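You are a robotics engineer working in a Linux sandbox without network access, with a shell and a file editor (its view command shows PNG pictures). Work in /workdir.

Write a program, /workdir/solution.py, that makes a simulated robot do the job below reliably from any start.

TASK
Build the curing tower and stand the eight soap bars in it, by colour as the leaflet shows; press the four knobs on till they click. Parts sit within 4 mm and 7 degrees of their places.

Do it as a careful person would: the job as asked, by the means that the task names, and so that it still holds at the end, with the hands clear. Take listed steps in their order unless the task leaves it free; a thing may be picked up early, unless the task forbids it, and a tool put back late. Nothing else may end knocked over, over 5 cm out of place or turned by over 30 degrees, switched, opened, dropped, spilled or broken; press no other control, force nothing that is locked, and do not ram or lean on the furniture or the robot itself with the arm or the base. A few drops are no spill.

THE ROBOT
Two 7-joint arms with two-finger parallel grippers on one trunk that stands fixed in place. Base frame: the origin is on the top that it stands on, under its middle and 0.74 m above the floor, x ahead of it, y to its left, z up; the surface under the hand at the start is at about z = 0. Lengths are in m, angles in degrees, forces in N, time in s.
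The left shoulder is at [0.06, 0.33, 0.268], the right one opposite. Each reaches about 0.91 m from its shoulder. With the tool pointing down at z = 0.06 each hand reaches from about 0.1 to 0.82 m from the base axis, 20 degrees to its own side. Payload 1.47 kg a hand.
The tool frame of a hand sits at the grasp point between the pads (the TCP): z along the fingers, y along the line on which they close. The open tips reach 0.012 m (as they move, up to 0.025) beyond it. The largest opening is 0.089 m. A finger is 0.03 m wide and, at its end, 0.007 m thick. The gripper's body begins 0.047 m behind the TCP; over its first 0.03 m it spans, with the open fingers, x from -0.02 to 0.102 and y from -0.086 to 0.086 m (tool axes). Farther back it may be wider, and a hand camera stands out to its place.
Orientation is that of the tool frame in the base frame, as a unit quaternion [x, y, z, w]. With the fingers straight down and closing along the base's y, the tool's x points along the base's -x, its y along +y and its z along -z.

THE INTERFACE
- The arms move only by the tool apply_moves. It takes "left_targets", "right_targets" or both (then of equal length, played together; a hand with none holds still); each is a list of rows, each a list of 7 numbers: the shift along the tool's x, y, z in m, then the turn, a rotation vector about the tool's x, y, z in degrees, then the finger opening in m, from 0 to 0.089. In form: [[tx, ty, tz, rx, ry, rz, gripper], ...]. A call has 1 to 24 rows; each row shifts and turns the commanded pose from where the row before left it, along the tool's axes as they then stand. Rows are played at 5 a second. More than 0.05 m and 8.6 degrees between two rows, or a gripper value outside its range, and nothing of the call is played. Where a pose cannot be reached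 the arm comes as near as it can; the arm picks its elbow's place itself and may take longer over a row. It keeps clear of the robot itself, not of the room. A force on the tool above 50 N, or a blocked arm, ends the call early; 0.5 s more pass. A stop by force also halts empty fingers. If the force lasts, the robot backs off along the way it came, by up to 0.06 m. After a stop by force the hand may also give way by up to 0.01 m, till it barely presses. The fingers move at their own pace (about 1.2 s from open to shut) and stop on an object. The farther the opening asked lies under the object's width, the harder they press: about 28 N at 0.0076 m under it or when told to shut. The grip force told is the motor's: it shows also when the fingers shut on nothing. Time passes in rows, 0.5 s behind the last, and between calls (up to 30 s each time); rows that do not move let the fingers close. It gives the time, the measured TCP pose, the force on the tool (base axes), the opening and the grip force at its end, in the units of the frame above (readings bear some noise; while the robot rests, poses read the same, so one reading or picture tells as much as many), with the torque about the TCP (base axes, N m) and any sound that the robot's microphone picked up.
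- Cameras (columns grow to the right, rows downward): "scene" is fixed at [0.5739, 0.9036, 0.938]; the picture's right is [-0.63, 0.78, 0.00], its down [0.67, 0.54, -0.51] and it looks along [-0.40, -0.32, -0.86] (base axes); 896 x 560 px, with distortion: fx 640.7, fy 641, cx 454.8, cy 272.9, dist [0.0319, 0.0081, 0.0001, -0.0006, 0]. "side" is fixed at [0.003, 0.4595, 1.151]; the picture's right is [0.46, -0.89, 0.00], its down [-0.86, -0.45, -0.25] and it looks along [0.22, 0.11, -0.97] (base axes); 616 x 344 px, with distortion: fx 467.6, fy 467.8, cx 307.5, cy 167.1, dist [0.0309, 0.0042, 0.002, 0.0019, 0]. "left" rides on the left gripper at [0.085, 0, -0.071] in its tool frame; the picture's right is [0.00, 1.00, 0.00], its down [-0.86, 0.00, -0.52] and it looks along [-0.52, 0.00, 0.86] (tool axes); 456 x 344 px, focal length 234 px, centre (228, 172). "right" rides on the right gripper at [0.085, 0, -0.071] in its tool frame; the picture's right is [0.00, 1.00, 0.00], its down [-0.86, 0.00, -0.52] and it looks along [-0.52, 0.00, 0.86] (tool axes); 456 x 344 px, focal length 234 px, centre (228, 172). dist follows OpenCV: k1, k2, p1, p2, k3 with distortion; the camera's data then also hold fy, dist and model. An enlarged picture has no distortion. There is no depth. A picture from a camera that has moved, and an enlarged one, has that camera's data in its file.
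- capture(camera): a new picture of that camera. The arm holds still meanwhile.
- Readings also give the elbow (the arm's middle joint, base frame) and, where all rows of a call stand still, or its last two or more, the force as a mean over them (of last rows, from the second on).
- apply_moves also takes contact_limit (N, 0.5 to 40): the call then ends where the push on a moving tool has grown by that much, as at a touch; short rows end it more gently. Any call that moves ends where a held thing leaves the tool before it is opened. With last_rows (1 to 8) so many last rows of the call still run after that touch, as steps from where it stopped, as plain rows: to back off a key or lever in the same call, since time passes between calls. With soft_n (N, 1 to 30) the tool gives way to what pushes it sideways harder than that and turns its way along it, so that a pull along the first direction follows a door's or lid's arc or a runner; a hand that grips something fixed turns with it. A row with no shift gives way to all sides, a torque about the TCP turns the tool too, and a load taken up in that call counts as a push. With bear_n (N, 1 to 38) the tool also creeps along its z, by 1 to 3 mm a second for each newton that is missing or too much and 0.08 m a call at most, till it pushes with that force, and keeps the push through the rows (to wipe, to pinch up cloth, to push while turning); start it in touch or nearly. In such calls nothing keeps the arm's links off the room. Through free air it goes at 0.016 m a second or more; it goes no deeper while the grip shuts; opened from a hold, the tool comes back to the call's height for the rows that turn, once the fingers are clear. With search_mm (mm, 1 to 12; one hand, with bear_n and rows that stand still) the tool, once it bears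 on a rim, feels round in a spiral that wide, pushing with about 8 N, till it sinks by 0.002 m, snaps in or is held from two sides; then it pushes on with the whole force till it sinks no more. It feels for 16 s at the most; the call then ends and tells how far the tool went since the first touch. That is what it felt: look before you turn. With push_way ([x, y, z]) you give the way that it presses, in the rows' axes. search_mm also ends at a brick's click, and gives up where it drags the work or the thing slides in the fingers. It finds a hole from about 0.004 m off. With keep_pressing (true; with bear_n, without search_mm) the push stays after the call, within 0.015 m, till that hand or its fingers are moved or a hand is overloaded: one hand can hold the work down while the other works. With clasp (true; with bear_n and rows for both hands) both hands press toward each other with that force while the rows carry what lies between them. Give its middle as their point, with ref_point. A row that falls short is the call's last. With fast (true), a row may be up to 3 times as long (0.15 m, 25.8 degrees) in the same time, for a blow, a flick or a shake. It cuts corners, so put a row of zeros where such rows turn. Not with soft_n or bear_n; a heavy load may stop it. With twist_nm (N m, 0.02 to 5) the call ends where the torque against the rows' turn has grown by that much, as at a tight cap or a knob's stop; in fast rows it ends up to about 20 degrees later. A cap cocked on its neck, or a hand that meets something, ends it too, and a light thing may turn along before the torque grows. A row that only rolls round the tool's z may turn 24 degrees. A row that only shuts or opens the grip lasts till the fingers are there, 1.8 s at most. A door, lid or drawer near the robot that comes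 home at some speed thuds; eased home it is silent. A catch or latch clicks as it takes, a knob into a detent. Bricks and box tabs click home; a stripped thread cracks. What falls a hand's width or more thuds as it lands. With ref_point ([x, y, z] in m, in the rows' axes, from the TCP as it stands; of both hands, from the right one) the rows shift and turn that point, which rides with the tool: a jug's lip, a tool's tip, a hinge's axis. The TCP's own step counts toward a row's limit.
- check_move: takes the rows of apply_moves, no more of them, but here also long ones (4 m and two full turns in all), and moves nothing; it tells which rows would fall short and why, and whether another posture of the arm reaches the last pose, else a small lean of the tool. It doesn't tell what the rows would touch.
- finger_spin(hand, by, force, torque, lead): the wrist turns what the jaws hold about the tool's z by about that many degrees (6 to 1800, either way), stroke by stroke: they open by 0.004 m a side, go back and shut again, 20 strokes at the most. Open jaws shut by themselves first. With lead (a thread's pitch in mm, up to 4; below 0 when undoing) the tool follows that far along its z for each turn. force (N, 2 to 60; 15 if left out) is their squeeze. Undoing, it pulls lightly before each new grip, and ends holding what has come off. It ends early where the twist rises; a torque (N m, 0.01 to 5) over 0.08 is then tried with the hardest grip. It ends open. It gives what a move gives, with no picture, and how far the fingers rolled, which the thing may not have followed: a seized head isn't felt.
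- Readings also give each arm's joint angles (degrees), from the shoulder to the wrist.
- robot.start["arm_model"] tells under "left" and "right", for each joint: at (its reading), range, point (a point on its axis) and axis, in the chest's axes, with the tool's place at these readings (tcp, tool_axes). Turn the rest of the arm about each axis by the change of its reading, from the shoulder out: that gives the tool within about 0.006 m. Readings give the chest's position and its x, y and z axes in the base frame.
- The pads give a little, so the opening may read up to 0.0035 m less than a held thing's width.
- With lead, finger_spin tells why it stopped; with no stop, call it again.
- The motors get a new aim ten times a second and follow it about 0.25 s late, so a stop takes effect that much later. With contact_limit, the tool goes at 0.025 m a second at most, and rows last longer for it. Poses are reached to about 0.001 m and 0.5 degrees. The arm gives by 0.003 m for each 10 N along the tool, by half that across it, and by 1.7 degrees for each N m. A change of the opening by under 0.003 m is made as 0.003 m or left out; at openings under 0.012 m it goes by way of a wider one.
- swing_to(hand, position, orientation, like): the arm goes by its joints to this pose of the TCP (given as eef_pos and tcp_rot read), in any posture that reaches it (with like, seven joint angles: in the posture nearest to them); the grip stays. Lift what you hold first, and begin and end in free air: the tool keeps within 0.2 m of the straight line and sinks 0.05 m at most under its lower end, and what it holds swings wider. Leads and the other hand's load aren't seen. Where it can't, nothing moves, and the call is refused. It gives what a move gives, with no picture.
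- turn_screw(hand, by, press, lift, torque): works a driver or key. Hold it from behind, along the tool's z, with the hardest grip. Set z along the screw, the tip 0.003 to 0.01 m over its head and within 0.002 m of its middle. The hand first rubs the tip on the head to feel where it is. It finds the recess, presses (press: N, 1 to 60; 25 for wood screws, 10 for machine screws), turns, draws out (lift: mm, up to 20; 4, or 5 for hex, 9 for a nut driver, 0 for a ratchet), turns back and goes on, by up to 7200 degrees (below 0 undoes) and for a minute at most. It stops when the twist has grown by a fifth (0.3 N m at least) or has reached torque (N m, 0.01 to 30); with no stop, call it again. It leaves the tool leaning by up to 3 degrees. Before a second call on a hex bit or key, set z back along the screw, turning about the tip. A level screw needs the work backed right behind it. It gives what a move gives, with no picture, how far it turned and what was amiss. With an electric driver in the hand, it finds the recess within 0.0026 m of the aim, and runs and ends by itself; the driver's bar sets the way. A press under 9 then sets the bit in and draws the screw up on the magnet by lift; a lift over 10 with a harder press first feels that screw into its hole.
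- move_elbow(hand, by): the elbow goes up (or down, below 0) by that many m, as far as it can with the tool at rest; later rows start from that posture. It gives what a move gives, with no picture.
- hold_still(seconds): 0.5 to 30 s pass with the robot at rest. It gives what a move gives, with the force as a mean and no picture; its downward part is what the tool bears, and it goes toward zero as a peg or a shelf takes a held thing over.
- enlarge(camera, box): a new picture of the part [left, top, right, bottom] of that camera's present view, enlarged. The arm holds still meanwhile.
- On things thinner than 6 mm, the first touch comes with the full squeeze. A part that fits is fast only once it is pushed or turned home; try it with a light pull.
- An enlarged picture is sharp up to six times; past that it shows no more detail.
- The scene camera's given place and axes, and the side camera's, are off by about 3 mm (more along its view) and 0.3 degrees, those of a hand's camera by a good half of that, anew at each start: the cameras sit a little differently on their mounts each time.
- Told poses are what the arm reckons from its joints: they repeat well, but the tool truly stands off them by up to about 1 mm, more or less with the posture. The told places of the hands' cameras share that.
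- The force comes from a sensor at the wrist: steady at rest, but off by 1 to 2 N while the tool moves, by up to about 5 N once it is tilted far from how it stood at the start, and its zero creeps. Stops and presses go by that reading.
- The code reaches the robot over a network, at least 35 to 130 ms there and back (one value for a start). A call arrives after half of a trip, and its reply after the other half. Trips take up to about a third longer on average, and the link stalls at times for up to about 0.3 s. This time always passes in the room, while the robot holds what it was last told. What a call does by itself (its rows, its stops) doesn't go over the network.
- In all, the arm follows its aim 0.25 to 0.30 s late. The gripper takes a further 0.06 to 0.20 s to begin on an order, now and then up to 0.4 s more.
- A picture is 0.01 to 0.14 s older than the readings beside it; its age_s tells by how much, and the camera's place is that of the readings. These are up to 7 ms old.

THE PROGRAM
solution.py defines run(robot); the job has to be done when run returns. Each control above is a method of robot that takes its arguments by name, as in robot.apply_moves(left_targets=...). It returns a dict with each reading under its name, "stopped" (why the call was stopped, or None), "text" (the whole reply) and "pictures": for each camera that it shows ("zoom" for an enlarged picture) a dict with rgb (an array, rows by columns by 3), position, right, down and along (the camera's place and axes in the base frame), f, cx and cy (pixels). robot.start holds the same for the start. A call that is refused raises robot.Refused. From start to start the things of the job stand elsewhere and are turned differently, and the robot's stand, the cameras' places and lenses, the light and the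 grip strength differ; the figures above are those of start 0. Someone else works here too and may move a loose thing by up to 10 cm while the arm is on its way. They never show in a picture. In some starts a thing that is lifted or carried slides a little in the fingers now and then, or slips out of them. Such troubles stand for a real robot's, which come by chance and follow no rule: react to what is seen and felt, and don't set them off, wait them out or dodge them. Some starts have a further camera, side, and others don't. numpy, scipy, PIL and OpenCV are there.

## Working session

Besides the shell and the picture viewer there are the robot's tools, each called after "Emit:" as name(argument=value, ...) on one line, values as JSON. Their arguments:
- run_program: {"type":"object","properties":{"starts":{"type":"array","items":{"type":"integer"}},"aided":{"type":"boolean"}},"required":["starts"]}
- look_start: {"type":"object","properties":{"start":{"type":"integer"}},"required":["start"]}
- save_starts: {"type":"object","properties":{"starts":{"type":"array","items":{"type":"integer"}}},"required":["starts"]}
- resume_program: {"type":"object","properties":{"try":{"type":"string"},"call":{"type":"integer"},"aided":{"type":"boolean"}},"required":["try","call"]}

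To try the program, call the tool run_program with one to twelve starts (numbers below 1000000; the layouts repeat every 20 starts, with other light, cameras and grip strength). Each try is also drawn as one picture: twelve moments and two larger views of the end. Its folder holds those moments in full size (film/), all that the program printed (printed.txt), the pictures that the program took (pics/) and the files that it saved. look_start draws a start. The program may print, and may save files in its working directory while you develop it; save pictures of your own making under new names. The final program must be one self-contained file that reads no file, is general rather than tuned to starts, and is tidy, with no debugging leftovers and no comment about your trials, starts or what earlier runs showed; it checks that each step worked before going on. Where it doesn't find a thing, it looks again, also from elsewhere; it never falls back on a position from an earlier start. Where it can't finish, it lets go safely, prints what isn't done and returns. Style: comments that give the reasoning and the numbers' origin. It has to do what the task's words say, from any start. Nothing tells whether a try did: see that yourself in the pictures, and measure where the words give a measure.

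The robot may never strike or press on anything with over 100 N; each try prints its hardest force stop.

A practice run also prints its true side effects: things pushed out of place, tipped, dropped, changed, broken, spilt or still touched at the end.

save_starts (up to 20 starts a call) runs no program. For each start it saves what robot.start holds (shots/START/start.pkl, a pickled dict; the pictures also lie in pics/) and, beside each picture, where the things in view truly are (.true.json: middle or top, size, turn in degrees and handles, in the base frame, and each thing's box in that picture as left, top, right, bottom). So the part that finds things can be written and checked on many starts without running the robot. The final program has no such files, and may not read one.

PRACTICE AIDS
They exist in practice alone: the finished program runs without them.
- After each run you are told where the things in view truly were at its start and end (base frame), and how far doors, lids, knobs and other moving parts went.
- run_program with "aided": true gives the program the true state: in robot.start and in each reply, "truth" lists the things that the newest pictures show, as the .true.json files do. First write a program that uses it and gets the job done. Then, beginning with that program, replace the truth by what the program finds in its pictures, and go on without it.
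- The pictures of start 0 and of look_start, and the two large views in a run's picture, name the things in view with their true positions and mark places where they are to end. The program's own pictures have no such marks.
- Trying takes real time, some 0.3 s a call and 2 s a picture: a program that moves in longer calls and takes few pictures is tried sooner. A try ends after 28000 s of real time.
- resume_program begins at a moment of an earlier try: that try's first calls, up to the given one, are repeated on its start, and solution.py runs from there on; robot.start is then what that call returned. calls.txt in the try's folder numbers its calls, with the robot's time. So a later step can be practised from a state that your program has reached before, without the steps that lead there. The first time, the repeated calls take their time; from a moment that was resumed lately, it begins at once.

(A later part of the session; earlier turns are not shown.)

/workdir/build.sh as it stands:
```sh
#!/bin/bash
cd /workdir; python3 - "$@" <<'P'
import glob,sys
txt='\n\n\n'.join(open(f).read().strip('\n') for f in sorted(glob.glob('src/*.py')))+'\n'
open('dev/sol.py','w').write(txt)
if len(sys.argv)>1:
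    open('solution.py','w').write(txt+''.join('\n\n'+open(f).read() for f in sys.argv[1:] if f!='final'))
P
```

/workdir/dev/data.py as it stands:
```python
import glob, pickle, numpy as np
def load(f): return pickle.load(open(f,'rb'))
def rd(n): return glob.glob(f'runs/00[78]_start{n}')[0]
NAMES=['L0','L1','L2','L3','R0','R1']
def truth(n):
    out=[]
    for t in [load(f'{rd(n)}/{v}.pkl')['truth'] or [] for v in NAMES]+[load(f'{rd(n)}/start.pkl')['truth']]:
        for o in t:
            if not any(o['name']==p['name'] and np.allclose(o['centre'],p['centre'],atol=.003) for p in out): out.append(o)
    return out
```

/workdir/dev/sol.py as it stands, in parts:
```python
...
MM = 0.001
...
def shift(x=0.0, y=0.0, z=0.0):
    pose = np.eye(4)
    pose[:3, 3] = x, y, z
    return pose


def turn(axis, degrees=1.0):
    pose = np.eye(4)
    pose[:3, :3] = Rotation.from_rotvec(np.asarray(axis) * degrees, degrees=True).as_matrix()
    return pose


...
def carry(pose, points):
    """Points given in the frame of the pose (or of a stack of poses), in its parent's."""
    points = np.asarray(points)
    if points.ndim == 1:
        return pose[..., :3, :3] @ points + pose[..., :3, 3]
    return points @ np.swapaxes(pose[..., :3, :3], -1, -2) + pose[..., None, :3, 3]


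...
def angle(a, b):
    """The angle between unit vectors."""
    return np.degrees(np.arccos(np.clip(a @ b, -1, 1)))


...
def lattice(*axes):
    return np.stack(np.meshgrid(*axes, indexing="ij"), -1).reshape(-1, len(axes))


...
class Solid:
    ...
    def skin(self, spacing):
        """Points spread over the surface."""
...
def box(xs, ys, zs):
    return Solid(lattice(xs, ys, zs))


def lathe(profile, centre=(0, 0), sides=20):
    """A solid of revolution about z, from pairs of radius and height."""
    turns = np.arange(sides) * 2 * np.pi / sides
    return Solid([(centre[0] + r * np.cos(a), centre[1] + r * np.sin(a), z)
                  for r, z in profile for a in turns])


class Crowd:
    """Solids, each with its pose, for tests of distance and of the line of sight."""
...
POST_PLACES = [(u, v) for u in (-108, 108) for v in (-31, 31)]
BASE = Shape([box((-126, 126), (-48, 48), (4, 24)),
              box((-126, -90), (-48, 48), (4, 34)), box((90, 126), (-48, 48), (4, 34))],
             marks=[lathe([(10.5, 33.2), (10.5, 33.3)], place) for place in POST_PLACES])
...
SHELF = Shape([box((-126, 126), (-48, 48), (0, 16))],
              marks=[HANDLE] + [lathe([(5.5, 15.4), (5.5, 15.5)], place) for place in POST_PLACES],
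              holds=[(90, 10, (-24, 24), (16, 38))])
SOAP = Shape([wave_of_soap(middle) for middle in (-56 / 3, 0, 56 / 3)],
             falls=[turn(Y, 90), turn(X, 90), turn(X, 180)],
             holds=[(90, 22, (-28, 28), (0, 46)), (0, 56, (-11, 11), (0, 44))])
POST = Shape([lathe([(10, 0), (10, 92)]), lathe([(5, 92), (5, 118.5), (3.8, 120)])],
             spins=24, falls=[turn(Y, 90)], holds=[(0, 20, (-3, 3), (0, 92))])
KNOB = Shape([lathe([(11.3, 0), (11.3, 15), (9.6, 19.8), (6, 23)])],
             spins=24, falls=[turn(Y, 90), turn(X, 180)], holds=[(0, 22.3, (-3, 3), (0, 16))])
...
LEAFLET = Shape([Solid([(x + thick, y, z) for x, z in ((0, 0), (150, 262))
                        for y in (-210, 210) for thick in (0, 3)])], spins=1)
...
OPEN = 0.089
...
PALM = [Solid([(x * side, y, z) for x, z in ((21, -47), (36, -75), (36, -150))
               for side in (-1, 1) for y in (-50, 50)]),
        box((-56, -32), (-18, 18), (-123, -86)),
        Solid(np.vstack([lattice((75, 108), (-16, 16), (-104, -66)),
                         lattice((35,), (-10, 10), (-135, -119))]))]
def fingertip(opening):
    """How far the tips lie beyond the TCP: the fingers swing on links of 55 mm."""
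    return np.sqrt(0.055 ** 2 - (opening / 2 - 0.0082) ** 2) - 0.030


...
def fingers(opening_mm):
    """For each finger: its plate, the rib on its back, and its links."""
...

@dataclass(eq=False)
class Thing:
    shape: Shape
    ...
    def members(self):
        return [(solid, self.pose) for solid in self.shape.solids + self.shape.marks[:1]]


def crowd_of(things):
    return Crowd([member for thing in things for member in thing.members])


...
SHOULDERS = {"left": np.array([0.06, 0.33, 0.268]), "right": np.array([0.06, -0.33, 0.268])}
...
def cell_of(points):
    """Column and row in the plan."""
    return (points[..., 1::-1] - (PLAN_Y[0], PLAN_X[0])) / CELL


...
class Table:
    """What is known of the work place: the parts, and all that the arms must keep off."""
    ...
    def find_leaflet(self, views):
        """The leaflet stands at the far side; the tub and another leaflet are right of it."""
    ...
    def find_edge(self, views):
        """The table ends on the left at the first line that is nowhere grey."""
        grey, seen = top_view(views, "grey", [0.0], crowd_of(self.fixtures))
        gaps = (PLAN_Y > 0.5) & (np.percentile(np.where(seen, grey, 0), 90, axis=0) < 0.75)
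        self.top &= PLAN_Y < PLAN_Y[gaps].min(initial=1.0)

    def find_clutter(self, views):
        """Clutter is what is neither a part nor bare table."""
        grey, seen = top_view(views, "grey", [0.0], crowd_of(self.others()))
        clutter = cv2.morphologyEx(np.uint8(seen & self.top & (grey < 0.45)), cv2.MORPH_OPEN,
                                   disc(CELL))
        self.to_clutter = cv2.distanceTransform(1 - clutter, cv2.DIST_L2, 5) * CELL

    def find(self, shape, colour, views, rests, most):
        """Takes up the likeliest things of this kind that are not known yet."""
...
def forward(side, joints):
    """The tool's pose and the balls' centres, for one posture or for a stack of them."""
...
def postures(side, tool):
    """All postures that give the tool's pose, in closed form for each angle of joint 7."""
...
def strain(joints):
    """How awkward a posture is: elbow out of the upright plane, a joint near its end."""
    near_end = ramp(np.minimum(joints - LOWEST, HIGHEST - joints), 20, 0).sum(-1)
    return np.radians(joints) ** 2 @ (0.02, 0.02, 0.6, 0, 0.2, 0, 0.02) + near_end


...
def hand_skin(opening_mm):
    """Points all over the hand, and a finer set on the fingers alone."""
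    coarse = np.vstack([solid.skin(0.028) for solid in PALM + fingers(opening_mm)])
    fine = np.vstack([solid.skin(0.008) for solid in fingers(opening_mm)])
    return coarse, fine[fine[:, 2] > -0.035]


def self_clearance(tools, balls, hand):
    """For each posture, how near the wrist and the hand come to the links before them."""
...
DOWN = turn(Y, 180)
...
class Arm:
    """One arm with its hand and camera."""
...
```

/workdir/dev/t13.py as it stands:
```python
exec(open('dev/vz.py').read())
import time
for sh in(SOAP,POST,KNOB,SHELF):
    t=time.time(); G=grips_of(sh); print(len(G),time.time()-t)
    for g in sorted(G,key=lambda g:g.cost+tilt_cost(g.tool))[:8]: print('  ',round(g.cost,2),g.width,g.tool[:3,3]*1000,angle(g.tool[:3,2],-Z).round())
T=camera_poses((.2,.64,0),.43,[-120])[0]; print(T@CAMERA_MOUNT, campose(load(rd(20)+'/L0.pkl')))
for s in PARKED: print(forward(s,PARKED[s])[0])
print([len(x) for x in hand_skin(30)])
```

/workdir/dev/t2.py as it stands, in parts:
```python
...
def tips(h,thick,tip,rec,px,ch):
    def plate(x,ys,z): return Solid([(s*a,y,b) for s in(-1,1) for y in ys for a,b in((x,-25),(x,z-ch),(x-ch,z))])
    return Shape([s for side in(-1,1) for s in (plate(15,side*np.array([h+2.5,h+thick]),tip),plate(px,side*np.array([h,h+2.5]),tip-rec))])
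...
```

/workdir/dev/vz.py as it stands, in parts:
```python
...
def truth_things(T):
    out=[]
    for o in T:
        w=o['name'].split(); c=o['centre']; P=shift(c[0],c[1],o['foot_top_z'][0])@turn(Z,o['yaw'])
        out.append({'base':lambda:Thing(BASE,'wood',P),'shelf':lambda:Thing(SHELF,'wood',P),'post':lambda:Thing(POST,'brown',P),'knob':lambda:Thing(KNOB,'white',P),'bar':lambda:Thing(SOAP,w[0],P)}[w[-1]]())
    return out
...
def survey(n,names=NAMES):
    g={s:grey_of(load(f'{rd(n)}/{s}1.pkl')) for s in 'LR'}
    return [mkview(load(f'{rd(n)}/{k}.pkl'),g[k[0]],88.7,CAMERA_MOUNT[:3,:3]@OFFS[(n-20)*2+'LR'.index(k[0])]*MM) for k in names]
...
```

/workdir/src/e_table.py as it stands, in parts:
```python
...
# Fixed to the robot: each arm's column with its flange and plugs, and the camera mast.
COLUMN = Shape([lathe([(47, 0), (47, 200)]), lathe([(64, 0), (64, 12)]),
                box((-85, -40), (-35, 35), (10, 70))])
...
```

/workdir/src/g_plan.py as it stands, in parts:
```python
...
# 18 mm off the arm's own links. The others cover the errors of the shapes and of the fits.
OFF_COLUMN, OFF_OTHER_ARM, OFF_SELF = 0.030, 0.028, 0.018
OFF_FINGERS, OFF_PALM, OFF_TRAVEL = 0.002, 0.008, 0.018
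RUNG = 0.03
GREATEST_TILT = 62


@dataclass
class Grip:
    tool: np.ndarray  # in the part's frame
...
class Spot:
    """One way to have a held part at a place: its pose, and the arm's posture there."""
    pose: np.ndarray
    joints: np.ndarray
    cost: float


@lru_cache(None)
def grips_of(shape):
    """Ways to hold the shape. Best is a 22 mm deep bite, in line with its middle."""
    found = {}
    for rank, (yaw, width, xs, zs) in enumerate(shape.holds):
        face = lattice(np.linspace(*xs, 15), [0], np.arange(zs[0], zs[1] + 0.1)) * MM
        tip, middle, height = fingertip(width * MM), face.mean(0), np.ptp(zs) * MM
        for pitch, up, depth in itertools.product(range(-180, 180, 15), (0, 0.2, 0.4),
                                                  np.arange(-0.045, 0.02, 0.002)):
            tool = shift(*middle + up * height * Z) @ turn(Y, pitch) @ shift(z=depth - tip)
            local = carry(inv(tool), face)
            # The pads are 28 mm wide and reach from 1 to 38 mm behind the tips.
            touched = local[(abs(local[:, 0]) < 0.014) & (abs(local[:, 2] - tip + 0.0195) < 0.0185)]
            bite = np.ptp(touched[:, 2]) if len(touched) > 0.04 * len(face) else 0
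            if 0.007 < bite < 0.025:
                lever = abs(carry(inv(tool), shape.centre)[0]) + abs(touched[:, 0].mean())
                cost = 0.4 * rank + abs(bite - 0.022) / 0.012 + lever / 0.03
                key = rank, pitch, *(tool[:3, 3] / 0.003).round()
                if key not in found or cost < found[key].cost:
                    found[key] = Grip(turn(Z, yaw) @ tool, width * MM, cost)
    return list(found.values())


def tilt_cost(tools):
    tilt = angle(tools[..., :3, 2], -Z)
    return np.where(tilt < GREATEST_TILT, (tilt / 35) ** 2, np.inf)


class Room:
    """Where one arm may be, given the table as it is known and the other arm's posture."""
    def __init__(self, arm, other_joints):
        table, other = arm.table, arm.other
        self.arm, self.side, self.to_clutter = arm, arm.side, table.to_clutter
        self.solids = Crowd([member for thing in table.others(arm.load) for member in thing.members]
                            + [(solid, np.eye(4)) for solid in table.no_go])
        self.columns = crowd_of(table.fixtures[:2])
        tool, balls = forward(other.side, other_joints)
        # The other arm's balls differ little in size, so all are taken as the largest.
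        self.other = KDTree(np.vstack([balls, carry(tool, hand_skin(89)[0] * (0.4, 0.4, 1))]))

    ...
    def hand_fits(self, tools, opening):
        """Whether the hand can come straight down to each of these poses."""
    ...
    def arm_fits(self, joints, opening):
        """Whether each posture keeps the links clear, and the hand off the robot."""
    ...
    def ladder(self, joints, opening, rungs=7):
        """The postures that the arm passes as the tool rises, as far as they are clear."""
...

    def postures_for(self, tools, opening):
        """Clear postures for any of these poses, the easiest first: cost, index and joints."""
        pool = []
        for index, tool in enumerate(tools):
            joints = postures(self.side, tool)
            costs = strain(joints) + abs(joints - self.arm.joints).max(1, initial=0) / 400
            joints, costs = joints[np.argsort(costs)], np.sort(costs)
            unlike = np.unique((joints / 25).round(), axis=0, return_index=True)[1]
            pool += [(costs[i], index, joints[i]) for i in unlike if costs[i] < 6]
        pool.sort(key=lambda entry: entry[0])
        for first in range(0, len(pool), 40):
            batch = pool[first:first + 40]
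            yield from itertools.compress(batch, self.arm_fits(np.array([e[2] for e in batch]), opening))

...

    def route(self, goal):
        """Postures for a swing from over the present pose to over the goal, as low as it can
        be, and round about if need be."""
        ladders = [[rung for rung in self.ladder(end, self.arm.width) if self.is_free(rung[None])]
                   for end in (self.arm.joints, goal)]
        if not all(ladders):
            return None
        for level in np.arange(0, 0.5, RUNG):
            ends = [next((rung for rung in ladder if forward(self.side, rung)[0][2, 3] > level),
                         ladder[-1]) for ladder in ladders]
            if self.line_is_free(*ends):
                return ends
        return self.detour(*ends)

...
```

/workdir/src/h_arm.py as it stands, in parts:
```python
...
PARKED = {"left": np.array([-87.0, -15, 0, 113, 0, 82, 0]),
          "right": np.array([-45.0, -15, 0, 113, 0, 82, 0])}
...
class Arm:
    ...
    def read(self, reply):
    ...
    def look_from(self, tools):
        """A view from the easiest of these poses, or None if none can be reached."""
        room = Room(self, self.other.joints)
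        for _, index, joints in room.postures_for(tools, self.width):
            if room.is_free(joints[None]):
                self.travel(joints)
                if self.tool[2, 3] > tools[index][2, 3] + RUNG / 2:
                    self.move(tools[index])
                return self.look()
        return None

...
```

```bash
cd /workdir; python3 - <<'E'
s=open('src/g_plan.py').read()
a=s.index('    def postures_for'); b=s.index('    def route')
s=s[:a]+'''    def postures_for(self, tools, opening, most_strain=6):
        """Clear postures for any of these poses, the easiest first, each with its index."""
        pool = []
        for index, tool in enumerate(tools):
            joints = postures(self.side, tool)
            joints = joints[strain(joints) < most_strain]
            costs = (strain(joints) + tilt_cost(tool) / 2
                     + abs(joints - self.arm.joints).max(1, initial=0) / 400)
            order = np.argsort(costs)
            unlike = order[np.unique((joints[order] / 25).round(), axis=0, return_index=True)[1]]
            pool += [(costs[i], index, joints[i]) for i in unlike]
        pool = [entry[1:] for entry in sorted(pool, key=lambda entry: entry[0])]
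        for first in range(0, len(pool), 40):
            batch = pool[first:first + 40]
            fits = self.arm_fits(np.array([joints for _, joints in batch]), opening)
            yield from itertools.compress(batch, fits)

    def open_poses(self, poses, grip, gap):
        """Those poses of a part at which the hand has room, opened by the gap on each side."""
        poses = poses[np.isfinite(tilt_cost(poses @ grip.tool))]
        return poses[self.hand_fits(poses @ grip.tool, grip.width + 2 * gap)]

    def spot(self, poses, grip, gap, most_strain=6):
        """The easiest of the part's poses that the arm can reach and rise from."""
        tools, opening, refused = poses @ grip.tool, grip.width + 2 * gap, []
        for index, joints in itertools.islice(self.postures_for(tools, opening, most_strain), 20):
            if index not in refused and len(self.ladder(joints, opening, 4)) > 4:
                if self.arm.can_reach(tools[index], opening):
                    return Spot(poses[index], joints)
                refused.append(index)
        return None

'''+s[b:]
s=s.replace('''    joints: np.ndarray
    cost: float

''','''    joints: np.ndarray


@dataclass
class Transfer:
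    arm: "Arm"
    part: Thing
    grip: Grip
    take: Spot
    put: Spot

''')
s=s.replace('RUNG = 0.03\n','''# The fingers stand off a part by this much before they take it, and after they let go.
TAKE_GAP, RELEASE_GAP = 0.006, 0.003
RUNG = 0.03
''')
s+='''

def plan_transfer(arms, parts, goals):
    """The simplest way to bring one of the parts to one of the goal poses in one grip."""
    options = []
    for part in parts:
        starts = part.pose @ part.shape.spins
        for grip in grips_of(part.shape):
            cost = grip.cost + tilt_cost(starts @ grip.tool).min() + tilt_cost(goals @ grip.tool).min()
            cost += norm(part.centre - goals[0, :3, 3])
            # The left arm is nearer to the work. Awkward postures are a late resort.
            options += [(cost + rank + extra, arm, part, starts, grip, most_strain)
                        for rank, arm in enumerate(arms) if cost < np.inf
                        for extra, most_strain in ((0, 1.5), (1.2, 3.5), (3, 6))]
    rooms = {arm: Room(arm, PARKED[arm.other.side]) for arm in arms}
    open_poses = {}
    for _, arm, part, starts, grip, most_strain in sorted(options, key=lambda option: option[0]):
        room = rooms[arm]
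        if (part, grip) not in open_poses:
            puts = room.open_poses(goals, grip, RELEASE_GAP)
            open_poses[part, grip] = puts, room.open_poses(starts, grip, TAKE_GAP) if len(puts) else []
        puts, takes = open_poses[part, grip]
        put = len(takes) and room.spot(puts, grip, RELEASE_GAP, most_strain)
        take = put and room.spot(takes, grip, TAKE_GAP, most_strain)
        if take:
            return Transfer(arm, part, grip, take, put)
    return None
'''
s=s.replace('@dataclass\nclass Grip','@dataclass(eq=False)\nclass Grip')
open('src/g_plan.py','w').write(s)
s=open('src/h_arm.py').read()
s=s.replace('for _, index, joints in room.postures_for','for index, joints in room.postures_for')
open('src/h_arm.py','w').write(s)
E
cat > src/i_job.py <<'E'
# ---------------------------------------------------------------- the job
@dataclass(eq=False)
class Seat:
    """A part's place in the base's frame, and how deep the part goes in."""
    name: str
    shape: Shape
    colour: str
    place: np.ndarray
    depth: float
    part: Thing = None


def seats_in_order():
    """The leaflet's steps. The heights are those at which each part comes to rest."""
    def bars(colours, height):
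        return [Seat(f"{colour} bar", SOAP, colour, shift(u * MM, 0, height), 0.007)
                for colour, u in zip(colours, (-66, -24, 24, 66))]

    def corners(name, shape, colour, height, depth):
        return [Seat(name, shape, colour, shift(u * MM, v * MM, height), depth)
                for u, v in POST_PLACES]

    return [*bars(("purple", "green", "green", "purple"), 0.017),
            *corners("post", POST, "brown", 0.012, 0.022),
            Seat("shelf", SHELF, "wood", shift(z=0.104), 0.028),
            *corners("knob", KNOB, "white", 0.120, 0.012),
            *bars(("yellow", "pink", "pink", "yellow"), 0.113)]
E
./build.sh; cat > dev/fake.py <<'E'
exec(open('dev/vz.py').read())
import time,pickle,os
def table_of(n):
    f=f'dev/tab{n}.pkl'; W=Table()
    if not os.path.exists(f):
        V=survey(n); W.find_leaflet(V); W.find_edge(V); T=truth_things(truth(n))
        W.parts=[t for t in T]
        K=[k for k in W.find(KNOB,'white',V,[np.eye(4)],6)]
        for k in K: W.parts.remove(k)
        W.parts+=[k for k in K if k.score>.62 and k.pose[0,3]<.47][:4-sum(t.shape is KNOB for t in T)]
        W.find_clutter(V)
        nm={BASE:'BASE',SHELF:'SHELF',POST:'POST',KNOB:'KNOB',SOAP:'SOAP'}
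        pickle.dump((W.fixtures[3].pose,W.no_go[0].corners,W.top,W.to_clutter,[(nm[t.shape],t.colour,t.pose) for t in W.parts]),open(f,'wb'))
        W=Table()
    lp,_,W.top,W.to_clutter,P=pickle.load(open(f,'rb')); W.parts=[Thing(globals()[a],b,c) for a,b,c in P]
    W.fixtures.append(Thing(LEAFLET,'white',lp)); re=carry(lp,-.21*Y)[1]/MM
    W.no_go=[box((480,700),(-900,re),(0,200)),box((490,700),(-900,re-150),(0,275))]
    return W
class FakeArm:
    def __init__(s,side,table): s.side=side; s.table=table; s.load=s.grip=None; s.joints=PARKED[side].copy(); s.width=OPEN; s.random=np.random.default_rng(0); s.asked=0
    def can_reach(s,*a): s.asked+=1; return True
def arms_of(W):
    A=[FakeArm('left',W),FakeArm('right',W)]; A[0].other,A[1].other=A[1],A[0]; return A
E
cat > dev/t14.py <<'E'
exec(open('dev/fake.py').read())
for n in map(int,sys.argv[1:]):
    W=table_of(n); A=arms_of(W); base=[t for t in W.parts if t.shape is BASE][0]; seated=[]; line=f'{n}:'; T0=time.time()
    for seat in seats_in_order():
        parts=[p for p in W.parts if p.shape is seat.shape and p.colour==seat.colour and p not in seated]
        if not parts: line+=f' {seat.name[:2]}-none'; continue
        t0=time.time(); goals=base.pose@seat.place@seat.shape.spins; tr=plan_transfer(A,parts,goals); dt=time.time()-t0
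        note=''
        if tr is None: note='FAIL'; part=parts[0]
        else:
            part=tr.part; a=tr.arm; a.other.joints=PARKED[a.other.side]; tl=angle((tr.put.pose@tr.grip.tool)[:3,2],-Z)
            note+=('R' if a.side=='right' else '')+(f't{tl:.0f}' if tl>1 else '')+('L' if tr.grip.width>.05 else '')
            st=max(strain(tr.take.joints),strain(tr.put.joints)); note+=f's{st:.1f}' if st>1.5 else ''
            t0=time.time()
            for spot,w,ld in((tr.take,tr.grip.width+.012,None),(tr.put,tr.grip.width,part)):
                a.width=w; a.load=ld; a.grip=tr.grip; r=Room(a,a.other.joints).route(spot.joints)
                note+='!noroute' if r is None else f'v{len(r)-2}' if len(r)>2 else ''
                a.joints=spot.joints
            a.load=None; d2=time.time()-t0; note+=f'[r{d2:.0f}s]' if d2>3 else ''
        note+=f'[{dt:.0f}s]' if dt>3 else ''
        if note: line+=f' {seat.name[:2]}:{note}'
        part.pose=goals[0]; seated.append(part)
    print(line,f'| {time.time()-T0:.0f}s asked {A[0].asked+A[1].asked}',flush=True)
E
export OMP_NUM_THREADS=1; (timeout 550 python3 dev/t14.py $(seq 20 24) > /tmp/a 2>&1 & timeout 550 python3 dev/t14.py $(seq 25 29) > /tmp/b 2>&1; wait; cat /tmp/a /tmp/b)
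```

```text
20: pu:t15 po:t15 kn:s2.4 kn:t15s2.5 pi:L pi:t15Lv2 ye:t15L | 12s asked 41
21: pu:t15 gr:t15 gr:t15 pu:t30 po:t15 kn:v2v1 kn:t15 ye:L pi:L pi:L ye:t15L | 11s asked 39
22: gr:t15 gr:t15 pu:t15 po:t15 kn:t15 pi:L pi:L ye:t15 | 9s asked 37
23: pu:t15 gr:t15 gr:t15 po:t15 kn:t15 kn:t15 pi:L pi:L ye:t15 | 9s asked 34
24: gr:t15 pu:t15 po:t15 kn:t15s1.9 kn:FAIL pi:L pi:L ye:t15L | 11s asked 37
25: pu:t15 gr:t15 po:t15 po:t15 kn:t15 kn:t15v2 kn:FAIL ye:L pi:L pi:t15L ye:t30 | 19s asked 99
26: pu:t15 gr:t15 gr:t15 pu:t30Ls2.0 po:t15 kn:t15 kn:t15 kn:Rt15v2v2 pi:L | 14s asked 45
27: pu:t15 gr:t15 gr:t15 pu:t15 po:t15 kn:t15 kn:t15 pi:L ye:t45L | 11s asked 39
28: pu:t15 gr:t15 gr:t15 pu:t15 po:t15 kn:t15 kn:Rt15v2v2 pi:L pi:t15L | 12s asked 44
29: gr:t15 pu:t15 po:t15 kn:t15 kn:t15 kn:FAIL ye:L pi:L pi:L ye:t15 | 11s asked 36
```

```bash
cd /workdir; sed -i "s/if tr is None: note='FAIL'; part=parts\[0\]/if tr is None: part=parts[0]; note=f'FAIL{[tuple(p.pose[:2,3].round(3).tolist()) for p in parts]}->{goals[0,:2,3].round(3).tolist()}'/" dev/t14.py
export OMP_NUM_THREADS=1; (timeout 550 python3 dev/t14.py 24 25 29 30 31 32 33 > /tmp/a 2>&1 & timeout 550 python3 dev/t14.py $(seq 34 39) > /tmp/b 2>&1; wait; cat /tmp/a /tmp/b)
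```

```text
24: gr:t15 pu:t15 po:t15 kn:t15s1.9 kn:FAIL[(0.106, 0.421)]->[0.268, 0.282] pi:L pi:L ye:t15L | 12s asked 37
25: pu:t15 gr:t15 po:t15 po:t15 kn:t15 kn:t15v2 kn:FAIL[(0.129, 0.215)]->[0.246, 0.092] ye:L pi:L pi:t15L ye:t30 | 17s asked 99
29: gr:t15 pu:t15 po:t15 kn:t15 kn:t15 kn:FAIL[(0.136, 0.431)]->[0.263, 0.304] ye:L pi:L pi:L ye:t15 | 11s asked 36
30: pu:t15 gr:t15 gr:t15 pu:t30 po:t15 kn:v2v1 kn:t15 kn:t15 pi:L pi:L | 13s asked 47
31: pu:t15 gr:t15 gr:t15 pu:t15 po:t15 kn:s2.5 kn:s2.3 pi:L pi:L | 12s asked 53
32: pu:t15 gr:t15 gr:t15 pu:t30 po:t15 kn:t15 kn:FAIL[(0.102, 0.223)]->[0.246, 0.2] pi:L | 10s asked 32
33: pu:t15 gr:t15 gr:t15 pu:t15 po:t15 kn:t15 kn:FAIL[(-0.041, 0.064)]->[0.246, 0.192] ye:t15L pi:L pi:L ye:t15L | 11s asked 36
34: pu:t15 po:t15 kn:s2.3 kn:FAIL[(0.446, 0.317), (0.069, 0.424)]->[0.184, 0.392] kn:FAIL[(0.069, 0.424)]->[0.246, 0.392] pi:L pi:L ye:L | 12s asked 34
35: pu:t15 gr:t15 pu:t15 po:t15 kn:t15 kn:Rt15v2 pi:L pi:L ye:t30L | 12s asked 52
36: gr:t15 gr:t15 pu:t15 po:t15 kn:t15 kn:t15 pi:L pi:L | 10s asked 46
37: pu:t15 gr:t15 gr:t15 pu:t15 po:t15 kn:FAIL[(0.081, 0.242)]->[0.242, 0.191] pi:L | 9s asked 32
38: kn:t15s1.7 kn:FAIL[(0.159, 0.299), (0.064, 0.439)]->[0.013, 0.599] kn:FAIL[(0.064, 0.439)]->[0.018, 0.538] pi:L pi:L ye:v2 | 12s asked 35
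39: gr:t15 gr:t15 pu:t15 po:t15 kn:t15 kn:t15 kn:t15 kn:t15s2.7 pi:L pi:L | 12s asked 50
```

```bash
cd /workdir; cat > dev/t15.py <<'E'
exec(open('dev/fake.py').read())
CASES=[(24,.106,.421),(25,.129,.215),(29,.136,.431),(32,.102,.223),(33,-.041,.064),(34,.446,.317),(34,.069,.424),(37,.081,.242),(38,.159,.299),(38,.064,.439)]
def build(W,k):
    base=[t for t in W.parts if t.shape is BASE][0]; seated=[]
    for seat in seats_in_order()[:k]:
        parts=[p for p in W.parts if p.shape is seat.shape and p.colour==seat.colour and p not in seated]
        parts[0].pose=base.pose@seat.place; seated.append(parts[0])
if __name__=='__main__':
  for n,x,y in CASES:
    for k in(0,9):
        W=table_of(n); A=arms_of(W); build(W,k); kn=min(W.parts,key=lambda p:norm(p.pose[:2,3]-(x,y))); line=f'{n} {x},{y} built{k} clutter {Room(A[0],PARKED["right"]).to_clutter[tuple(cell_of(kn.centre)[::-1].astype(int))]:.3f}'
        for a in A:
            R=Room(a,PARKED[a.other.side]); st={}
            for g in grips_of(KNOB):
                t=round(float(angle(g.tool[:3,2],-Z)))
                if t>61: continue
                e=st.setdefault(t,[0,0,9]); P=R.open_poses(kn.pose@KNOB.spins,g,TAKE_GAP); e[0]=max(e[0],len(P))
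                if len(P) and e[2]>2:
                    for i,j in R.postures_for(P@g.tool,.034): e[1]=1; break
                    s=R.spot(P,g,TAKE_GAP)
                    if s: e[2]=min(e[2],round(float(strain(s.joints)),1))
            line+=f' {a.side[0]} '+' '.join(f'{t}:{e[0]}/{e[1]}/{e[2] if e[2]<9 else "-"}' for t,e in sorted(st.items()))
        print(line,flush=True)
E
python3 dev/t15.py
```

```text
24 0.106,0.421 built0 clutter 0.268 l 0:0/0/- 15:0/0/- 30:0/0/- 45:0/0/- 60:0/0/- r 0:0/0/- 15:0/0/- 30:0/0/- 45:0/0/- 60:0/0/-
24 0.106,0.421 built9 clutter 0.268 l 0:0/0/- 15:0/0/- 30:0/0/- 45:0/0/- 60:0/0/- r 0:0/0/- 15:0/0/- 30:0/0/- 45:0/0/- 60:0/0/-
25 0.129,0.215 built0 clutter 0.215 l 0:3/1/2.3 15:9/1/1.8 30:0/0/- 45:0/0/- 60:0/0/- r 0:3/0/- 15:9/1/0.1 30:0/0/- 45:0/0/- 60:0/0/-
25 0.129,0.215 built9 clutter 0.215 l 0:0/0/- 15:0/0/- 30:0/0/- 45:0/0/- 60:0/0/- r 0:0/0/- 15:0/0/- 30:0/0/- 45:0/0/- 60:0/0/-
29 0.136,0.431 built0 clutter 0.209 l 0:0/0/- 15:9/1/2.1 30:0/0/- 45:0/0/- 60:0/0/- r 0:0/0/- 15:9/0/- 30:0/0/- 45:0/0/- 60:0/0/-
29 0.136,0.431 built9 clutter 0.209 l 0:0/0/- 15:0/0/- 30:0/0/- 45:0/0/- 60:0/0/- r 0:0/0/- 15:0/0/- 30:0/0/- 45:0/0/- 60:0/0/-
32 0.102,0.223 built0 clutter 0.168 l 0:0/0/- 15:3/1/- 30:0/0/- 45:0/0/- 60:0/0/- r 0:0/0/- 15:3/1/0.2 30:0/0/- 45:0/0/- 60:0/0/-
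32 0.102,0.223 built9 clutter 0.168 l 0:0/0/- 15:0/0/- 30:0/0/- 45:0/0/- 60:0/0/- r 0:0/0/- 15:0/0/- 30:0/0/- 45:0/0/- 60:0/0/-
33 -0.041,0.064 built0 clutter 0.206 l 0:0/0/- 15:0/0/- 30:0/0/- 45:0/0/- 60:0/0/- r 0:0/0/- 15:0/0/- 30:0/0/- 45:0/0/- 60:0/0/-
33 -0.041,0.064 built9 clutter 0.206 l 0:0/0/- 15:0/0/- 30:0/0/- 45:0/0/- 60:0/0/- r 0:0/0/- 15:0/0/- 30:0/0/- 45:0/0/- 60:0/0/-
34 0.446,0.317 built0 clutter 0.161 l 0:0/0/- 15:0/0/- 30:0/0/- 45:0/0/- 60:0/0/- r 0:0/0/- 15:0/0/- 30:0/0/- 45:0/0/- 60:0/0/-
34 0.446,0.317 built9 clutter 0.161 l 0:0/0/- 15:0/0/- 30:0/0/- 45:0/0/- 60:0/0/- r 0:0/0/- 15:0/0/- 30:0/0/- 45:0/0/- 60:0/0/-
34 0.069,0.424 built0 clutter 0.167 l 0:0/0/- 15:0/0/- 30:0/0/- 45:0/0/- 60:0/0/- r 0:0/0/- 15:0/0/- 30:0/0/- 45:0/0/- 60:0/0/-
34 0.069,0.424 built9 clutter 0.167 l 0:0/0/- 15:0/0/- 30:0/0/- 45:0/0/- 60:0/0/- r 0:0/0/- 15:0/0/- 30:0/0/- 45:0/0/- 60:0/0/-
37 0.081,0.242 built0 clutter 0.149 l 0:0/0/- 15:0/0/- 30:0/0/- 45:0/0/- 60:0/0/- r 0:0/0/- 15:0/0/- 30:0/0/- 45:0/0/- 60:0/0/-
37 0.081,0.242 built9 clutter 0.149 l 0:0/0/- 15:0/0/- 30:0/0/- 45:0/0/- 60:0/0/- r 0:0/0/- 15:0/0/- 30:0/0/- 45:0/0/- 60:0/0/-
38 0.159,0.299 built0 clutter 0.064 l 0:0/0/- 15:0/0/- 30:0/0/- 45:0/0/- 60:0/0/- r 0:0/0/- 15:0/0/- 30:0/0/- 45:0/0/- 60:0/0/-
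38 0.159,0.299 built9 clutter 0.064 l 0:0/0/- 15:0/0/- 30:0/0/- 45:0/0/- 60:0/0/- r 0:0/0/- 15:0/0/- 30:0/0/- 45:0/0/- 60:0/0/-
38 0.064,0.439 built0 clutter 0.191 l 0:0/0/- 15:1/1/2.6 30:0/0/- 45:0/0/- 60:0/0/- r 0:0/0/- 15:1/0/- 30:0/0/- 45:0/0/- 60:0/0/-
38 0.064,0.439 built9 clutter 0.191 l 0:0/0/- 15:0/0/- 30:0/0/- 45:0/0/- 60:0/0/- r 0:0/0/- 15:0/0/- 30:0/0/- 45:0/0/- 60:0/0/-
```

```bash
cd /workdir; python3 - <<'E'
s=open('src/g_plan.py').read()
a=s.index('@lru_cache(None)\ndef grips_of'); b=s.index('def tilt_cost')
s=s[:a]+'''@lru_cache(None)
def grips_of(shape):
    """Ways to hold the shape. Best is a 22 mm deep bite, in line with its middle. A tilted
    hand gets at a low thing only with the pads' lower corner, hence the side steps."""
    found = {}
    for rank, (yaw, width, xs, zs) in enumerate(shape.holds):
        face = lattice(np.linspace(*xs, 15), [0], np.arange(zs[0], zs[1] + 0.1)) * MM
        tip, middle, height = fingertip(width * MM), face.mean(0), np.ptp(zs) * MM
        for pitch, up, side in itertools.product(range(-180, 180, 15), (0, 0.3), (0, -0.007, 0.007)):
            line = shift(*middle + up * height * Z) @ turn(Y, pitch) @ shift(side, 0, -tip)
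            across, _, along = carry(inv(line), face).T
            for depth in np.arange(-0.045, 0.02, 0.001):
                # The pads are 28 mm wide and reach from 1 to 38 mm behind the tips.
                touched = (abs(across) < 0.014) & (abs(along - depth - tip + 0.0195) < 0.0185)
                bite = np.ptp(along[touched]) if touched.mean() > 0.04 else 0
                if 0.007 < bite < 0.025 and along[touched].max() > depth + tip - 0.004:
                    lever = abs(carry(inv(line), shape.centre)[0]) + abs(across[touched].mean())
                    cost = 0.4 * rank + abs(bite - 0.022) / 0.012 + lever / 0.03
                    tool = turn(Z, yaw) @ line @ shift(z=depth)
                    key = rank, pitch, *(tool[:3, 3] / (0.004, 0.004, height / 14)).round()
                    if key not in found or cost < found[key].cost:
                        found[key] = Grip(tool, width * MM, cost)
    return list(found.values())


'''+s[b:]
open('src/g_plan.py','w').write(s)
E
./build.sh; python3 dev/t13.py | grep -v '^ \|^\[' ; python3 dev/t15.py
```

```text
1483 0.7564585208892822
530 0.3536415100097656
851 0.2416520118713379
1098 0.3296678066253662
24 0.106,0.421 built0 clutter 0.268 l 0:0/0/- 15:0/0/- 30:0/0/- 45:0/0/- 60:0/0/- r 0:0/0/- 15:0/0/- 30:0/0/- 45:0/0/- 60:0/0/-
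24 0.106,0.421 built9 clutter 0.268 l 0:0/0/- 15:0/0/- 30:0/0/- 45:0/0/- 60:0/0/- r 0:0/0/- 15:0/0/- 30:0/0/- 45:0/0/- 60:0/0/-
25 0.129,0.215 built0 clutter 0.215 l 0:7/1/2.3 15:10/1/1.8 30:11/1/1.0 45:12/1/1.3 60:3/0/- r 0:7/0/- 15:10/1/0.1 30:11/1/0.2 45:12/1/0.1 60:3/0/-
25 0.129,0.215 built9 clutter 0.215 l 0:0/0/- 15:0/0/- 30:1/1/2.1 45:1/1/1.3 60:2/0/- r 0:0/0/- 15:0/0/- 30:1/1/- 45:1/1/0.8 60:2/0/-
29 0.136,0.431 built0 clutter 0.209 l 0:1/1/2.3 15:9/1/2.0 30:6/1/1.1 45:11/1/1.3 60:1/1/1.3 r 0:1/0/- 15:9/0/- 30:6/0/- 45:11/0/- 60:1/0/-
29 0.136,0.431 built9 clutter 0.209 l 0:0/0/- 15:0/0/- 30:1/1/1.5 45:1/1/1.4 60:2/1/1.2 r 0:0/0/- 15:0/0/- 30:1/0/- 45:1/0/- 60:2/0/-
32 0.102,0.223 built0 clutter 0.168 l 0:0/0/- 15:4/1/2.9 30:2/1/0.6 45:2/1/1.6 60:0/0/- r 0:0/0/- 15:4/1/0.2 30:2/1/0.3 45:2/1/0.3 60:0/0/-
32 0.102,0.223 built9 clutter 0.168 l 0:0/0/- 15:0/0/- 30:0/0/- 45:0/0/- 60:0/0/- r 0:0/0/- 15:0/0/- 30:0/0/- 45:0/0/- 60:0/0/-
33 -0.041,0.064 built0 clutter 0.206 l 0:0/0/- 15:1/1/0.8 30:2/1/0.8 45:2/1/0.9 60:3/1/1.0 r 0:0/0/- 15:1/1/0.8 30:2/1/0.4 45:2/1/1.1 60:3/1/0.6
33 -0.041,0.064 built9 clutter 0.206 l 0:0/0/- 15:1/1/0.8 30:2/1/0.8 45:2/1/0.9 60:3/1/1.0 r 0:0/0/- 15:1/1/0.8 30:2/1/0.4 45:2/1/1.1 60:3/1/0.6
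34 0.446,0.317 built0 clutter 0.161 l 0:0/0/- 15:0/0/- 30:5/1/0.7 45:6/1/0.4 60:5/0/- r 0:0/0/- 15:0/0/- 30:5/1/0.2 45:6/1/0.3 60:5/0/-
34 0.446,0.317 built9 clutter 0.161 l 0:0/0/- 15:0/0/- 30:5/1/0.7 45:6/1/0.5 60:7/1/0.7 r 0:0/0/- 15:0/0/- 30:5/1/0.2 45:6/1/0.3 60:7/1/0.6
34 0.069,0.424 built0 clutter 0.167 l 0:0/0/- 15:0/0/- 30:0/0/- 45:0/0/- 60:0/0/- r 0:0/0/- 15:0/0/- 30:0/0/- 45:0/0/- 60:0/0/-
34 0.069,0.424 built9 clutter 0.167 l 0:0/0/- 15:0/0/- 30:0/0/- 45:0/0/- 60:0/0/- r 0:0/0/- 15:0/0/- 30:0/0/- 45:0/0/- 60:0/0/-
37 0.081,0.242 built0 clutter 0.149 l 0:0/0/- 15:0/0/- 30:0/0/- 45:0/0/- 60:0/0/- r 0:0/0/- 15:0/0/- 30:0/0/- 45:0/0/- 60:0/0/-
37 0.081,0.242 built9 clutter 0.149 l 0:0/0/- 15:0/0/- 30:0/0/- 45:0/0/- 60:0/0/- r 0:0/0/- 15:0/0/- 30:0/0/- 45:0/0/- 60:0/0/-
38 0.159,0.299 built0 clutter 0.064 l 0:0/0/- 15:0/0/- 30:0/0/- 45:0/0/- 60:0/0/- r 0:0/0/- 15:0/0/- 30:0/0/- 45:0/0/- 60:0/0/-
38 0.159,0.299 built9 clutter 0.064 l 0:0/0/- 15:0/0/- 30:0/0/- 45:0/0/- 60:0/0/- r 0:0/0/- 15:0/0/- 30:0/0/- 45:0/0/- 60:0/0/-
38 0.064,0.439 built0 clutter 0.191 l 0:0/0/- 15:1/1/2.6 30:0/0/- 45:0/0/- 60:0/0/- r 0:0/0/- 15:1/0/- 30:0/0/- 45:0/0/- 60:0/0/-
38 0.064,0.439 built9 clutter 0.191 l 0:0/0/- 15:0/0/- 30:0/0/- 45:0/0/- 60:0/0/- r 0:0/0/- 15:0/0/- 30:0/0/- 45:0/0/- 60:0/0/-
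```

```bash
cd /workdir; cat > dev/e2.py <<'E'
import pickle
def run(robot):
    W=Table(); A={s:Arm(robot,s,W) for s in('left','right')}; out=[]
    def pose(az,r,pitch,z=0.003):
        # pitch>0: camera on the low side (away from the column); lowest pad corner at radius r
        R=turn(Z,az+(180 if pitch>0 else 0))@DOWN@turn(Y,-abs(pitch))
        if pitch>0: R=turn(Z,az)@turn(Y,abs(pitch))@turn(X,180)
        else: R=turn(Z,az)@turn(Y,abs(pitch))@DOWN
        c=min([carry(R,np.array([x,0,fingertip(.034)])) for x in(-.015,.015)],key=lambda p:p[2]); near=min(carry(R,np.array([x,0,fingertip(.034)]))@carry(turn(Z,az),X) for x in(-.015,.015))
        u=carry(turn(Z,az),X)
        return shift(*(SHOULDERS['left']*[1,1,0]+u*(r-near)+Z*(z-c[2])))@R
    for side,azs in(('left',(-120,-80,-20,60,85,130)),('right',(-80,-20))):
        for az in azs:
            row=[]
            for pitch in(20,30,40,-45,-60):
                lo,hi=.05,.13
                for k in range(6):
                    r=(lo+hi)/2; T=pose(az,r,pitch); ok=A[side].can_reach(T,.034); out.append((side,T,ok))
                    lo,hi=(lo,r) if ok else (r,hi)
                row.append(round(hi*1000))
            print(side,az,row)
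    pickle.dump(out,open('cm.pkl','wb'))
E
./build.sh dev/e2.py
```

```text
(no output)
```

Emit:
run_program(starts=[0])

```text
start 0: the program ran to its end; ended at 28 s after 240 calls; force stops 0; side effects: none; picture: runs/014_start0/film.png
truly, at the start (base frame, m): tower base middle [0.215, 0.5, 0.017], turned -90.0 degrees; slatted shelf middle [0.359, 0.511, 0.019], turned -97.0 degrees; tower post middle [0.24, 0.306, 0.066], turned -90.0 degrees; tower post middle [0.24, 0.254, 0.066], turned -90.0 degrees; tower post middle [0.24, 0.202, 0.066], turned -90.0 degrees; tower post middle [0.24, 0.15, 0.066], turned -90.0 degrees; purple soap bar middle [0.098, 0.617, 0.024], turned -63.0 degrees; green soap bar middle [0.368, 0.701, 0.024], turned -133.0 degrees; green soap bar middle [0.071, 0.744, 0.024], turned 135.0 degrees; purple soap bar middle [0.39, 0.781, 0.024], turned 155.0 degrees; yellow soap bar middle [0.179, 0.754, 0.024], turned -112.0 degrees; pink soap bar middle [0.268, 0.84, 0.024], turned -87.0 degrees; pink soap bar middle [0.159, 0.687, 0.024], turned -115.0 degrees; yellow soap bar middle [0.251, 0.658, 0.024], turned -89.0 degrees; post knob middle [0.09, 0.446, 0.012], turned 23.0 degrees; post knob middle [0.34, 0.319, 0.012], turned -11.0 degrees
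truly, at the end (base frame, m): tower base middle [0.215, 0.5, 0.017], turned -90.0 degrees; slatted shelf middle [0.359, 0.511, 0.019], turned -97.0 degrees; tower post middle [0.24, 0.306, 0.066], turned -90.0 degrees; tower post middle [0.24, 0.254, 0.066], turned -90.0 degrees; tower post middle [0.24, 0.202, 0.066], turned -90.0 degrees; tower post middle [0.24, 0.15, 0.066], turned -90.0 degrees; purple soap bar middle [0.098, 0.617, 0.024], turned -63.0 degrees; green soap bar middle [0.368, 0.701, 0.024], turned -133.0 degrees; green soap bar middle [0.071, 0.744, 0.024], turned 135.0 degrees; purple soap bar middle [0.39, 0.781, 0.024], turned 155.0 degrees; yellow soap bar middle [0.179, 0.754, 0.024], turned -112.0 degrees; pink soap bar middle [0.268, 0.84, 0.024], turned -87.0 degrees; pink soap bar middle [0.159, 0.687, 0.024], turned -115.0 degrees; yellow soap bar middle [0.251, 0.658, 0.024], turned -89.0 degrees; post knob middle [0.09, 0.446, 0.012], turned 23.0 degrees; post knob middle [0.34, 0.319, 0.012], turned -11.0 degrees
left -120 [73, 70, 70, 70, 69]
left -80 [66, 56, 56, 59, 54]
left -20 [74, 64, 62, 66, 61]
left 60 [71, 61, 60, 65, 59]
left 85 [68, 55, 55, 60, 53]
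left 130 [73, 71, 70, 70, 68]
right -80 [65, 54, 54, 58, 54]
right -20 [74, 64, 64, 64, 60]
```

```bash
cd /workdir; cat > dev/t16.py <<'E'
import sys; sys.path.insert(0,'dev')
from sol import *; import pickle
np.set_printoptions(precision=1,suppress=True,linewidth=200)
o1=pickle.load(open('runs/013_start0/cm.pkl','rb'))[0][:260]; o2=pickle.load(open('runs/014_start0/cm.pkl','rb'))
D=[(T,'another posture of the arm reaches' in t or 'in reach' in t) for s,T,t in o1]+[(T,ok) for s,T,ok in o2 if s=='left']
hand=np.vstack([s.skin(.012) for s in PALM+fingers(34)]); keep=[]
for T,ok in D:
    J=postures('left',T)
    if len(J):
        t,B=forward('left',J)
        if self_clearance(t,B,hand_skin(34)[0]).max()>.02: keep.append((T,ok))
ok=np.array([k[1] for k in keep]); H=np.array([carry(k[0],hand) for k in keep])-[.06,.33,0]; print(len(ok),ok.sum())
res=[]
for zc in(.03,.015,.005,-.005,-.015,-.03):
  P=H[:,hand[:,2]<zc]*1000
  for hx in(0,15,25,35,45):
    for hy in(0,15,25,35,45):
      for top in(120,155,220):
        d=np.sqrt(np.maximum(abs(P[...,0])-hx,0)**2+np.maximum(abs(P[...,1])-hy,0)**2+np.maximum(P[...,2]-top,0)**2).min(1)
        e=[((d>m)&~ok).sum()*2+((d<=m)&ok).sum() for m in range(5,90)]; m=int(np.argmin(e))+5
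        res.append((min(e),zc,hx,hy,top,m,int(((d>m)&~ok).sum()),int(((d<=m)&ok).sum())))
for r in sorted(res)[:12]: print(r)
print(min(r for r in res if r[2]==r[3]==0))
E
python3 dev/t16.py
```

```text
327 229
(np.int64(74), 0.015, 25, 15, 120, 49, 16, 42)
(np.int64(74), 0.03, 0, 0, 120, 72, 15, 44)
(np.int64(75), 0.015, 25, 15, 155, 49, 13, 49)
(np.int64(75), 0.015, 25, 15, 220, 49, 12, 51)
(np.int64(76), 0.005, 35, 15, 155, 50, 10, 56)
(np.int64(76), 0.015, 0, 0, 120, 76, 12, 52)
(np.int64(76), 0.015, 15, 15, 120, 57, 10, 56)
(np.int64(76), 0.015, 25, 0, 120, 64, 8, 60)
(np.int64(76), 0.015, 25, 0, 155, 59, 18, 40)
(np.int64(77), 0.015, 25, 25, 120, 43, 11, 55)
(np.int64(77), 0.015, 35, 15, 155, 44, 14, 49)
(np.int64(77), 0.015, 35, 25, 220, 35, 17, 43)
(np.int64(74), 0.03, 0, 0, 120, 72, 15, 44)
```

```bash
cd /workdir; python3 - <<'E'
s=open('src/g_plan.py').read()
s=s.replace("self.columns = crowd_of(table.fixtures[:2])","self.columns = Crowd([column.members[0] for column in table.fixtures[:2]])")
s=s.replace("0.030, 0.028, 0.018","0.028, 0.028, 0.018")
open('src/g_plan.py','w').write(s)
s=open('src/e_table.py').read()
s=s.replace("lathe([(64, 0), (64, 12)])","lathe([(66, 0), (66, 16)])")
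open('src/e_table.py','w').write(s)
E
./build.sh; python3 dev/t15.py
```

```text
24 0.106,0.421 built0 clutter 0.268 l 0:0/0/- 15:1/1/2.7 30:1/1/0.9 45:5/1/1.5 60:0/0/- r 0:0/0/- 15:1/0/- 30:1/0/- 45:5/0/- 60:0/0/-
24 0.106,0.421 built9 clutter 0.268 l 0:0/0/- 15:1/1/2.7 30:3/1/0.7 45:4/1/1.5 60:4/1/0.9 r 0:0/0/- 15:1/0/- 30:3/0/- 45:4/0/- 60:4/0/-
25 0.129,0.215 built0 clutter 0.215 l 0:9/1/2.3 15:10/1/1.8 30:12/1/1.0 45:13/1/1.3 60:4/1/1.2 r 0:9/0/- 15:10/1/0.1 30:12/1/0.2 45:13/1/0.1 60:4/1/2.6
25 0.129,0.215 built9 clutter 0.215 l 0:0/0/- 15:0/0/- 30:1/1/2.1 45:2/1/1.3 60:3/1/1.2 r 0:0/0/- 15:0/0/- 30:1/1/- 45:2/1/0.6 60:3/1/2.6
29 0.136,0.431 built0 clutter 0.209 l 0:4/1/2.3 15:9/1/1.9 30:6/1/1.1 45:12/1/1.3 60:2/1/1.3 r 0:4/0/- 15:9/0/- 30:6/0/- 45:12/1/- 60:2/0/-
29 0.136,0.431 built9 clutter 0.209 l 0:0/0/- 15:0/0/- 30:1/1/1.5 45:1/1/1.4 60:3/1/1.2 r 0:0/0/- 15:0/0/- 30:1/0/- 45:1/0/- 60:3/0/-
32 0.102,0.223 built0 clutter 0.168 l 0:0/0/- 15:7/1/2.8 30:7/1/1.6 45:11/1/1.5 60:3/1/1.1 r 0:0/0/- 15:7/1/0.2 30:7/1/0.3 45:11/1/0.1 60:3/1/2.8
32 0.102,0.223 built9 clutter 0.168 l 0:0/0/- 15:1/1/3.1 30:2/1/0.8 45:4/1/1.4 60:3/1/1.1 r 0:0/0/- 15:1/1/0.2 30:2/1/0.4 45:4/1/0.4 60:3/1/2.8
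33 -0.041,0.064 built0 clutter 0.206 l 0:0/0/- 15:1/1/0.8 30:2/1/0.8 45:2/1/0.9 60:3/1/1.0 r 0:0/0/- 15:1/1/0.8 30:2/1/0.4 45:2/1/1.1 60:3/1/0.6
33 -0.041,0.064 built9 clutter 0.206 l 0:0/0/- 15:1/1/0.8 30:2/1/0.8 45:2/1/0.9 60:3/1/1.0 r 0:0/0/- 15:1/1/0.8 30:2/1/0.4 45:2/1/1.1 60:3/1/0.6
34 0.446,0.317 built0 clutter 0.161 l 0:0/0/- 15:0/0/- 30:5/1/0.7 45:6/1/0.4 60:5/0/- r 0:0/0/- 15:0/0/- 30:5/1/0.2 45:6/1/0.3 60:5/0/-
34 0.446,0.317 built9 clutter 0.161 l 0:0/0/- 15:0/0/- 30:5/1/0.7 45:6/1/0.5 60:7/1/0.7 r 0:0/0/- 15:0/0/- 30:5/1/0.2 45:6/1/0.3 60:7/1/0.6
34 0.069,0.424 built0 clutter 0.167 l 0:0/0/- 15:0/0/- 30:0/0/- 45:0/0/- 60:0/0/- r 0:0/0/- 15:0/0/- 30:0/0/- 45:0/0/- 60:0/0/-
34 0.069,0.424 built9 clutter 0.167 l 0:0/0/- 15:0/0/- 30:1/1/0.8 45:0/0/- 60:2/1/0.8 r 0:0/0/- 15:0/0/- 30:1/0/- 45:0/0/- 60:2/0/-
37 0.081,0.242 built0 clutter 0.149 l 0:0/0/- 15:0/0/- 30:0/0/- 45:0/0/- 60:1/1/1.2 r 0:0/0/- 15:0/0/- 30:0/0/- 45:0/0/- 60:1/1/1.7
37 0.081,0.242 built9 clutter 0.149 l 0:0/0/- 15:0/0/- 30:0/0/- 45:0/0/- 60:0/0/- r 0:0/0/- 15:0/0/- 30:0/0/- 45:0/0/- 60:0/0/-
38 0.159,0.299 built0 clutter 0.064 l 0:0/0/- 15:0/0/- 30:0/0/- 45:0/0/- 60:0/0/- r 0:0/0/- 15:0/0/- 30:0/0/- 45:0/0/- 60:0/0/-
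38 0.159,0.299 built9 clutter 0.064 l 0:0/0/- 15:0/0/- 30:0/0/- 45:0/0/- 60:0/0/- r 0:0/0/- 15:0/0/- 30:0/0/- 45:0/0/- 60:0/0/-
38 0.064,0.439 built0 clutter 0.191 l 0:0/0/- 15:6/1/2.6 30:7/1/1.6 45:10/1/1.5 60:3/1/0.7 r 0:0/0/- 15:6/0/- 30:7/0/- 45:10/0/- 60:3/0/-
38 0.064,0.439 built9 clutter 0.191 l 0:0/0/- 15:0/0/- 30:0/0/- 45:0/0/- 60:0/0/- r 0:0/0/- 15:0/0/- 30:0/0/- 45:0/0/- 60:0/0/-
```

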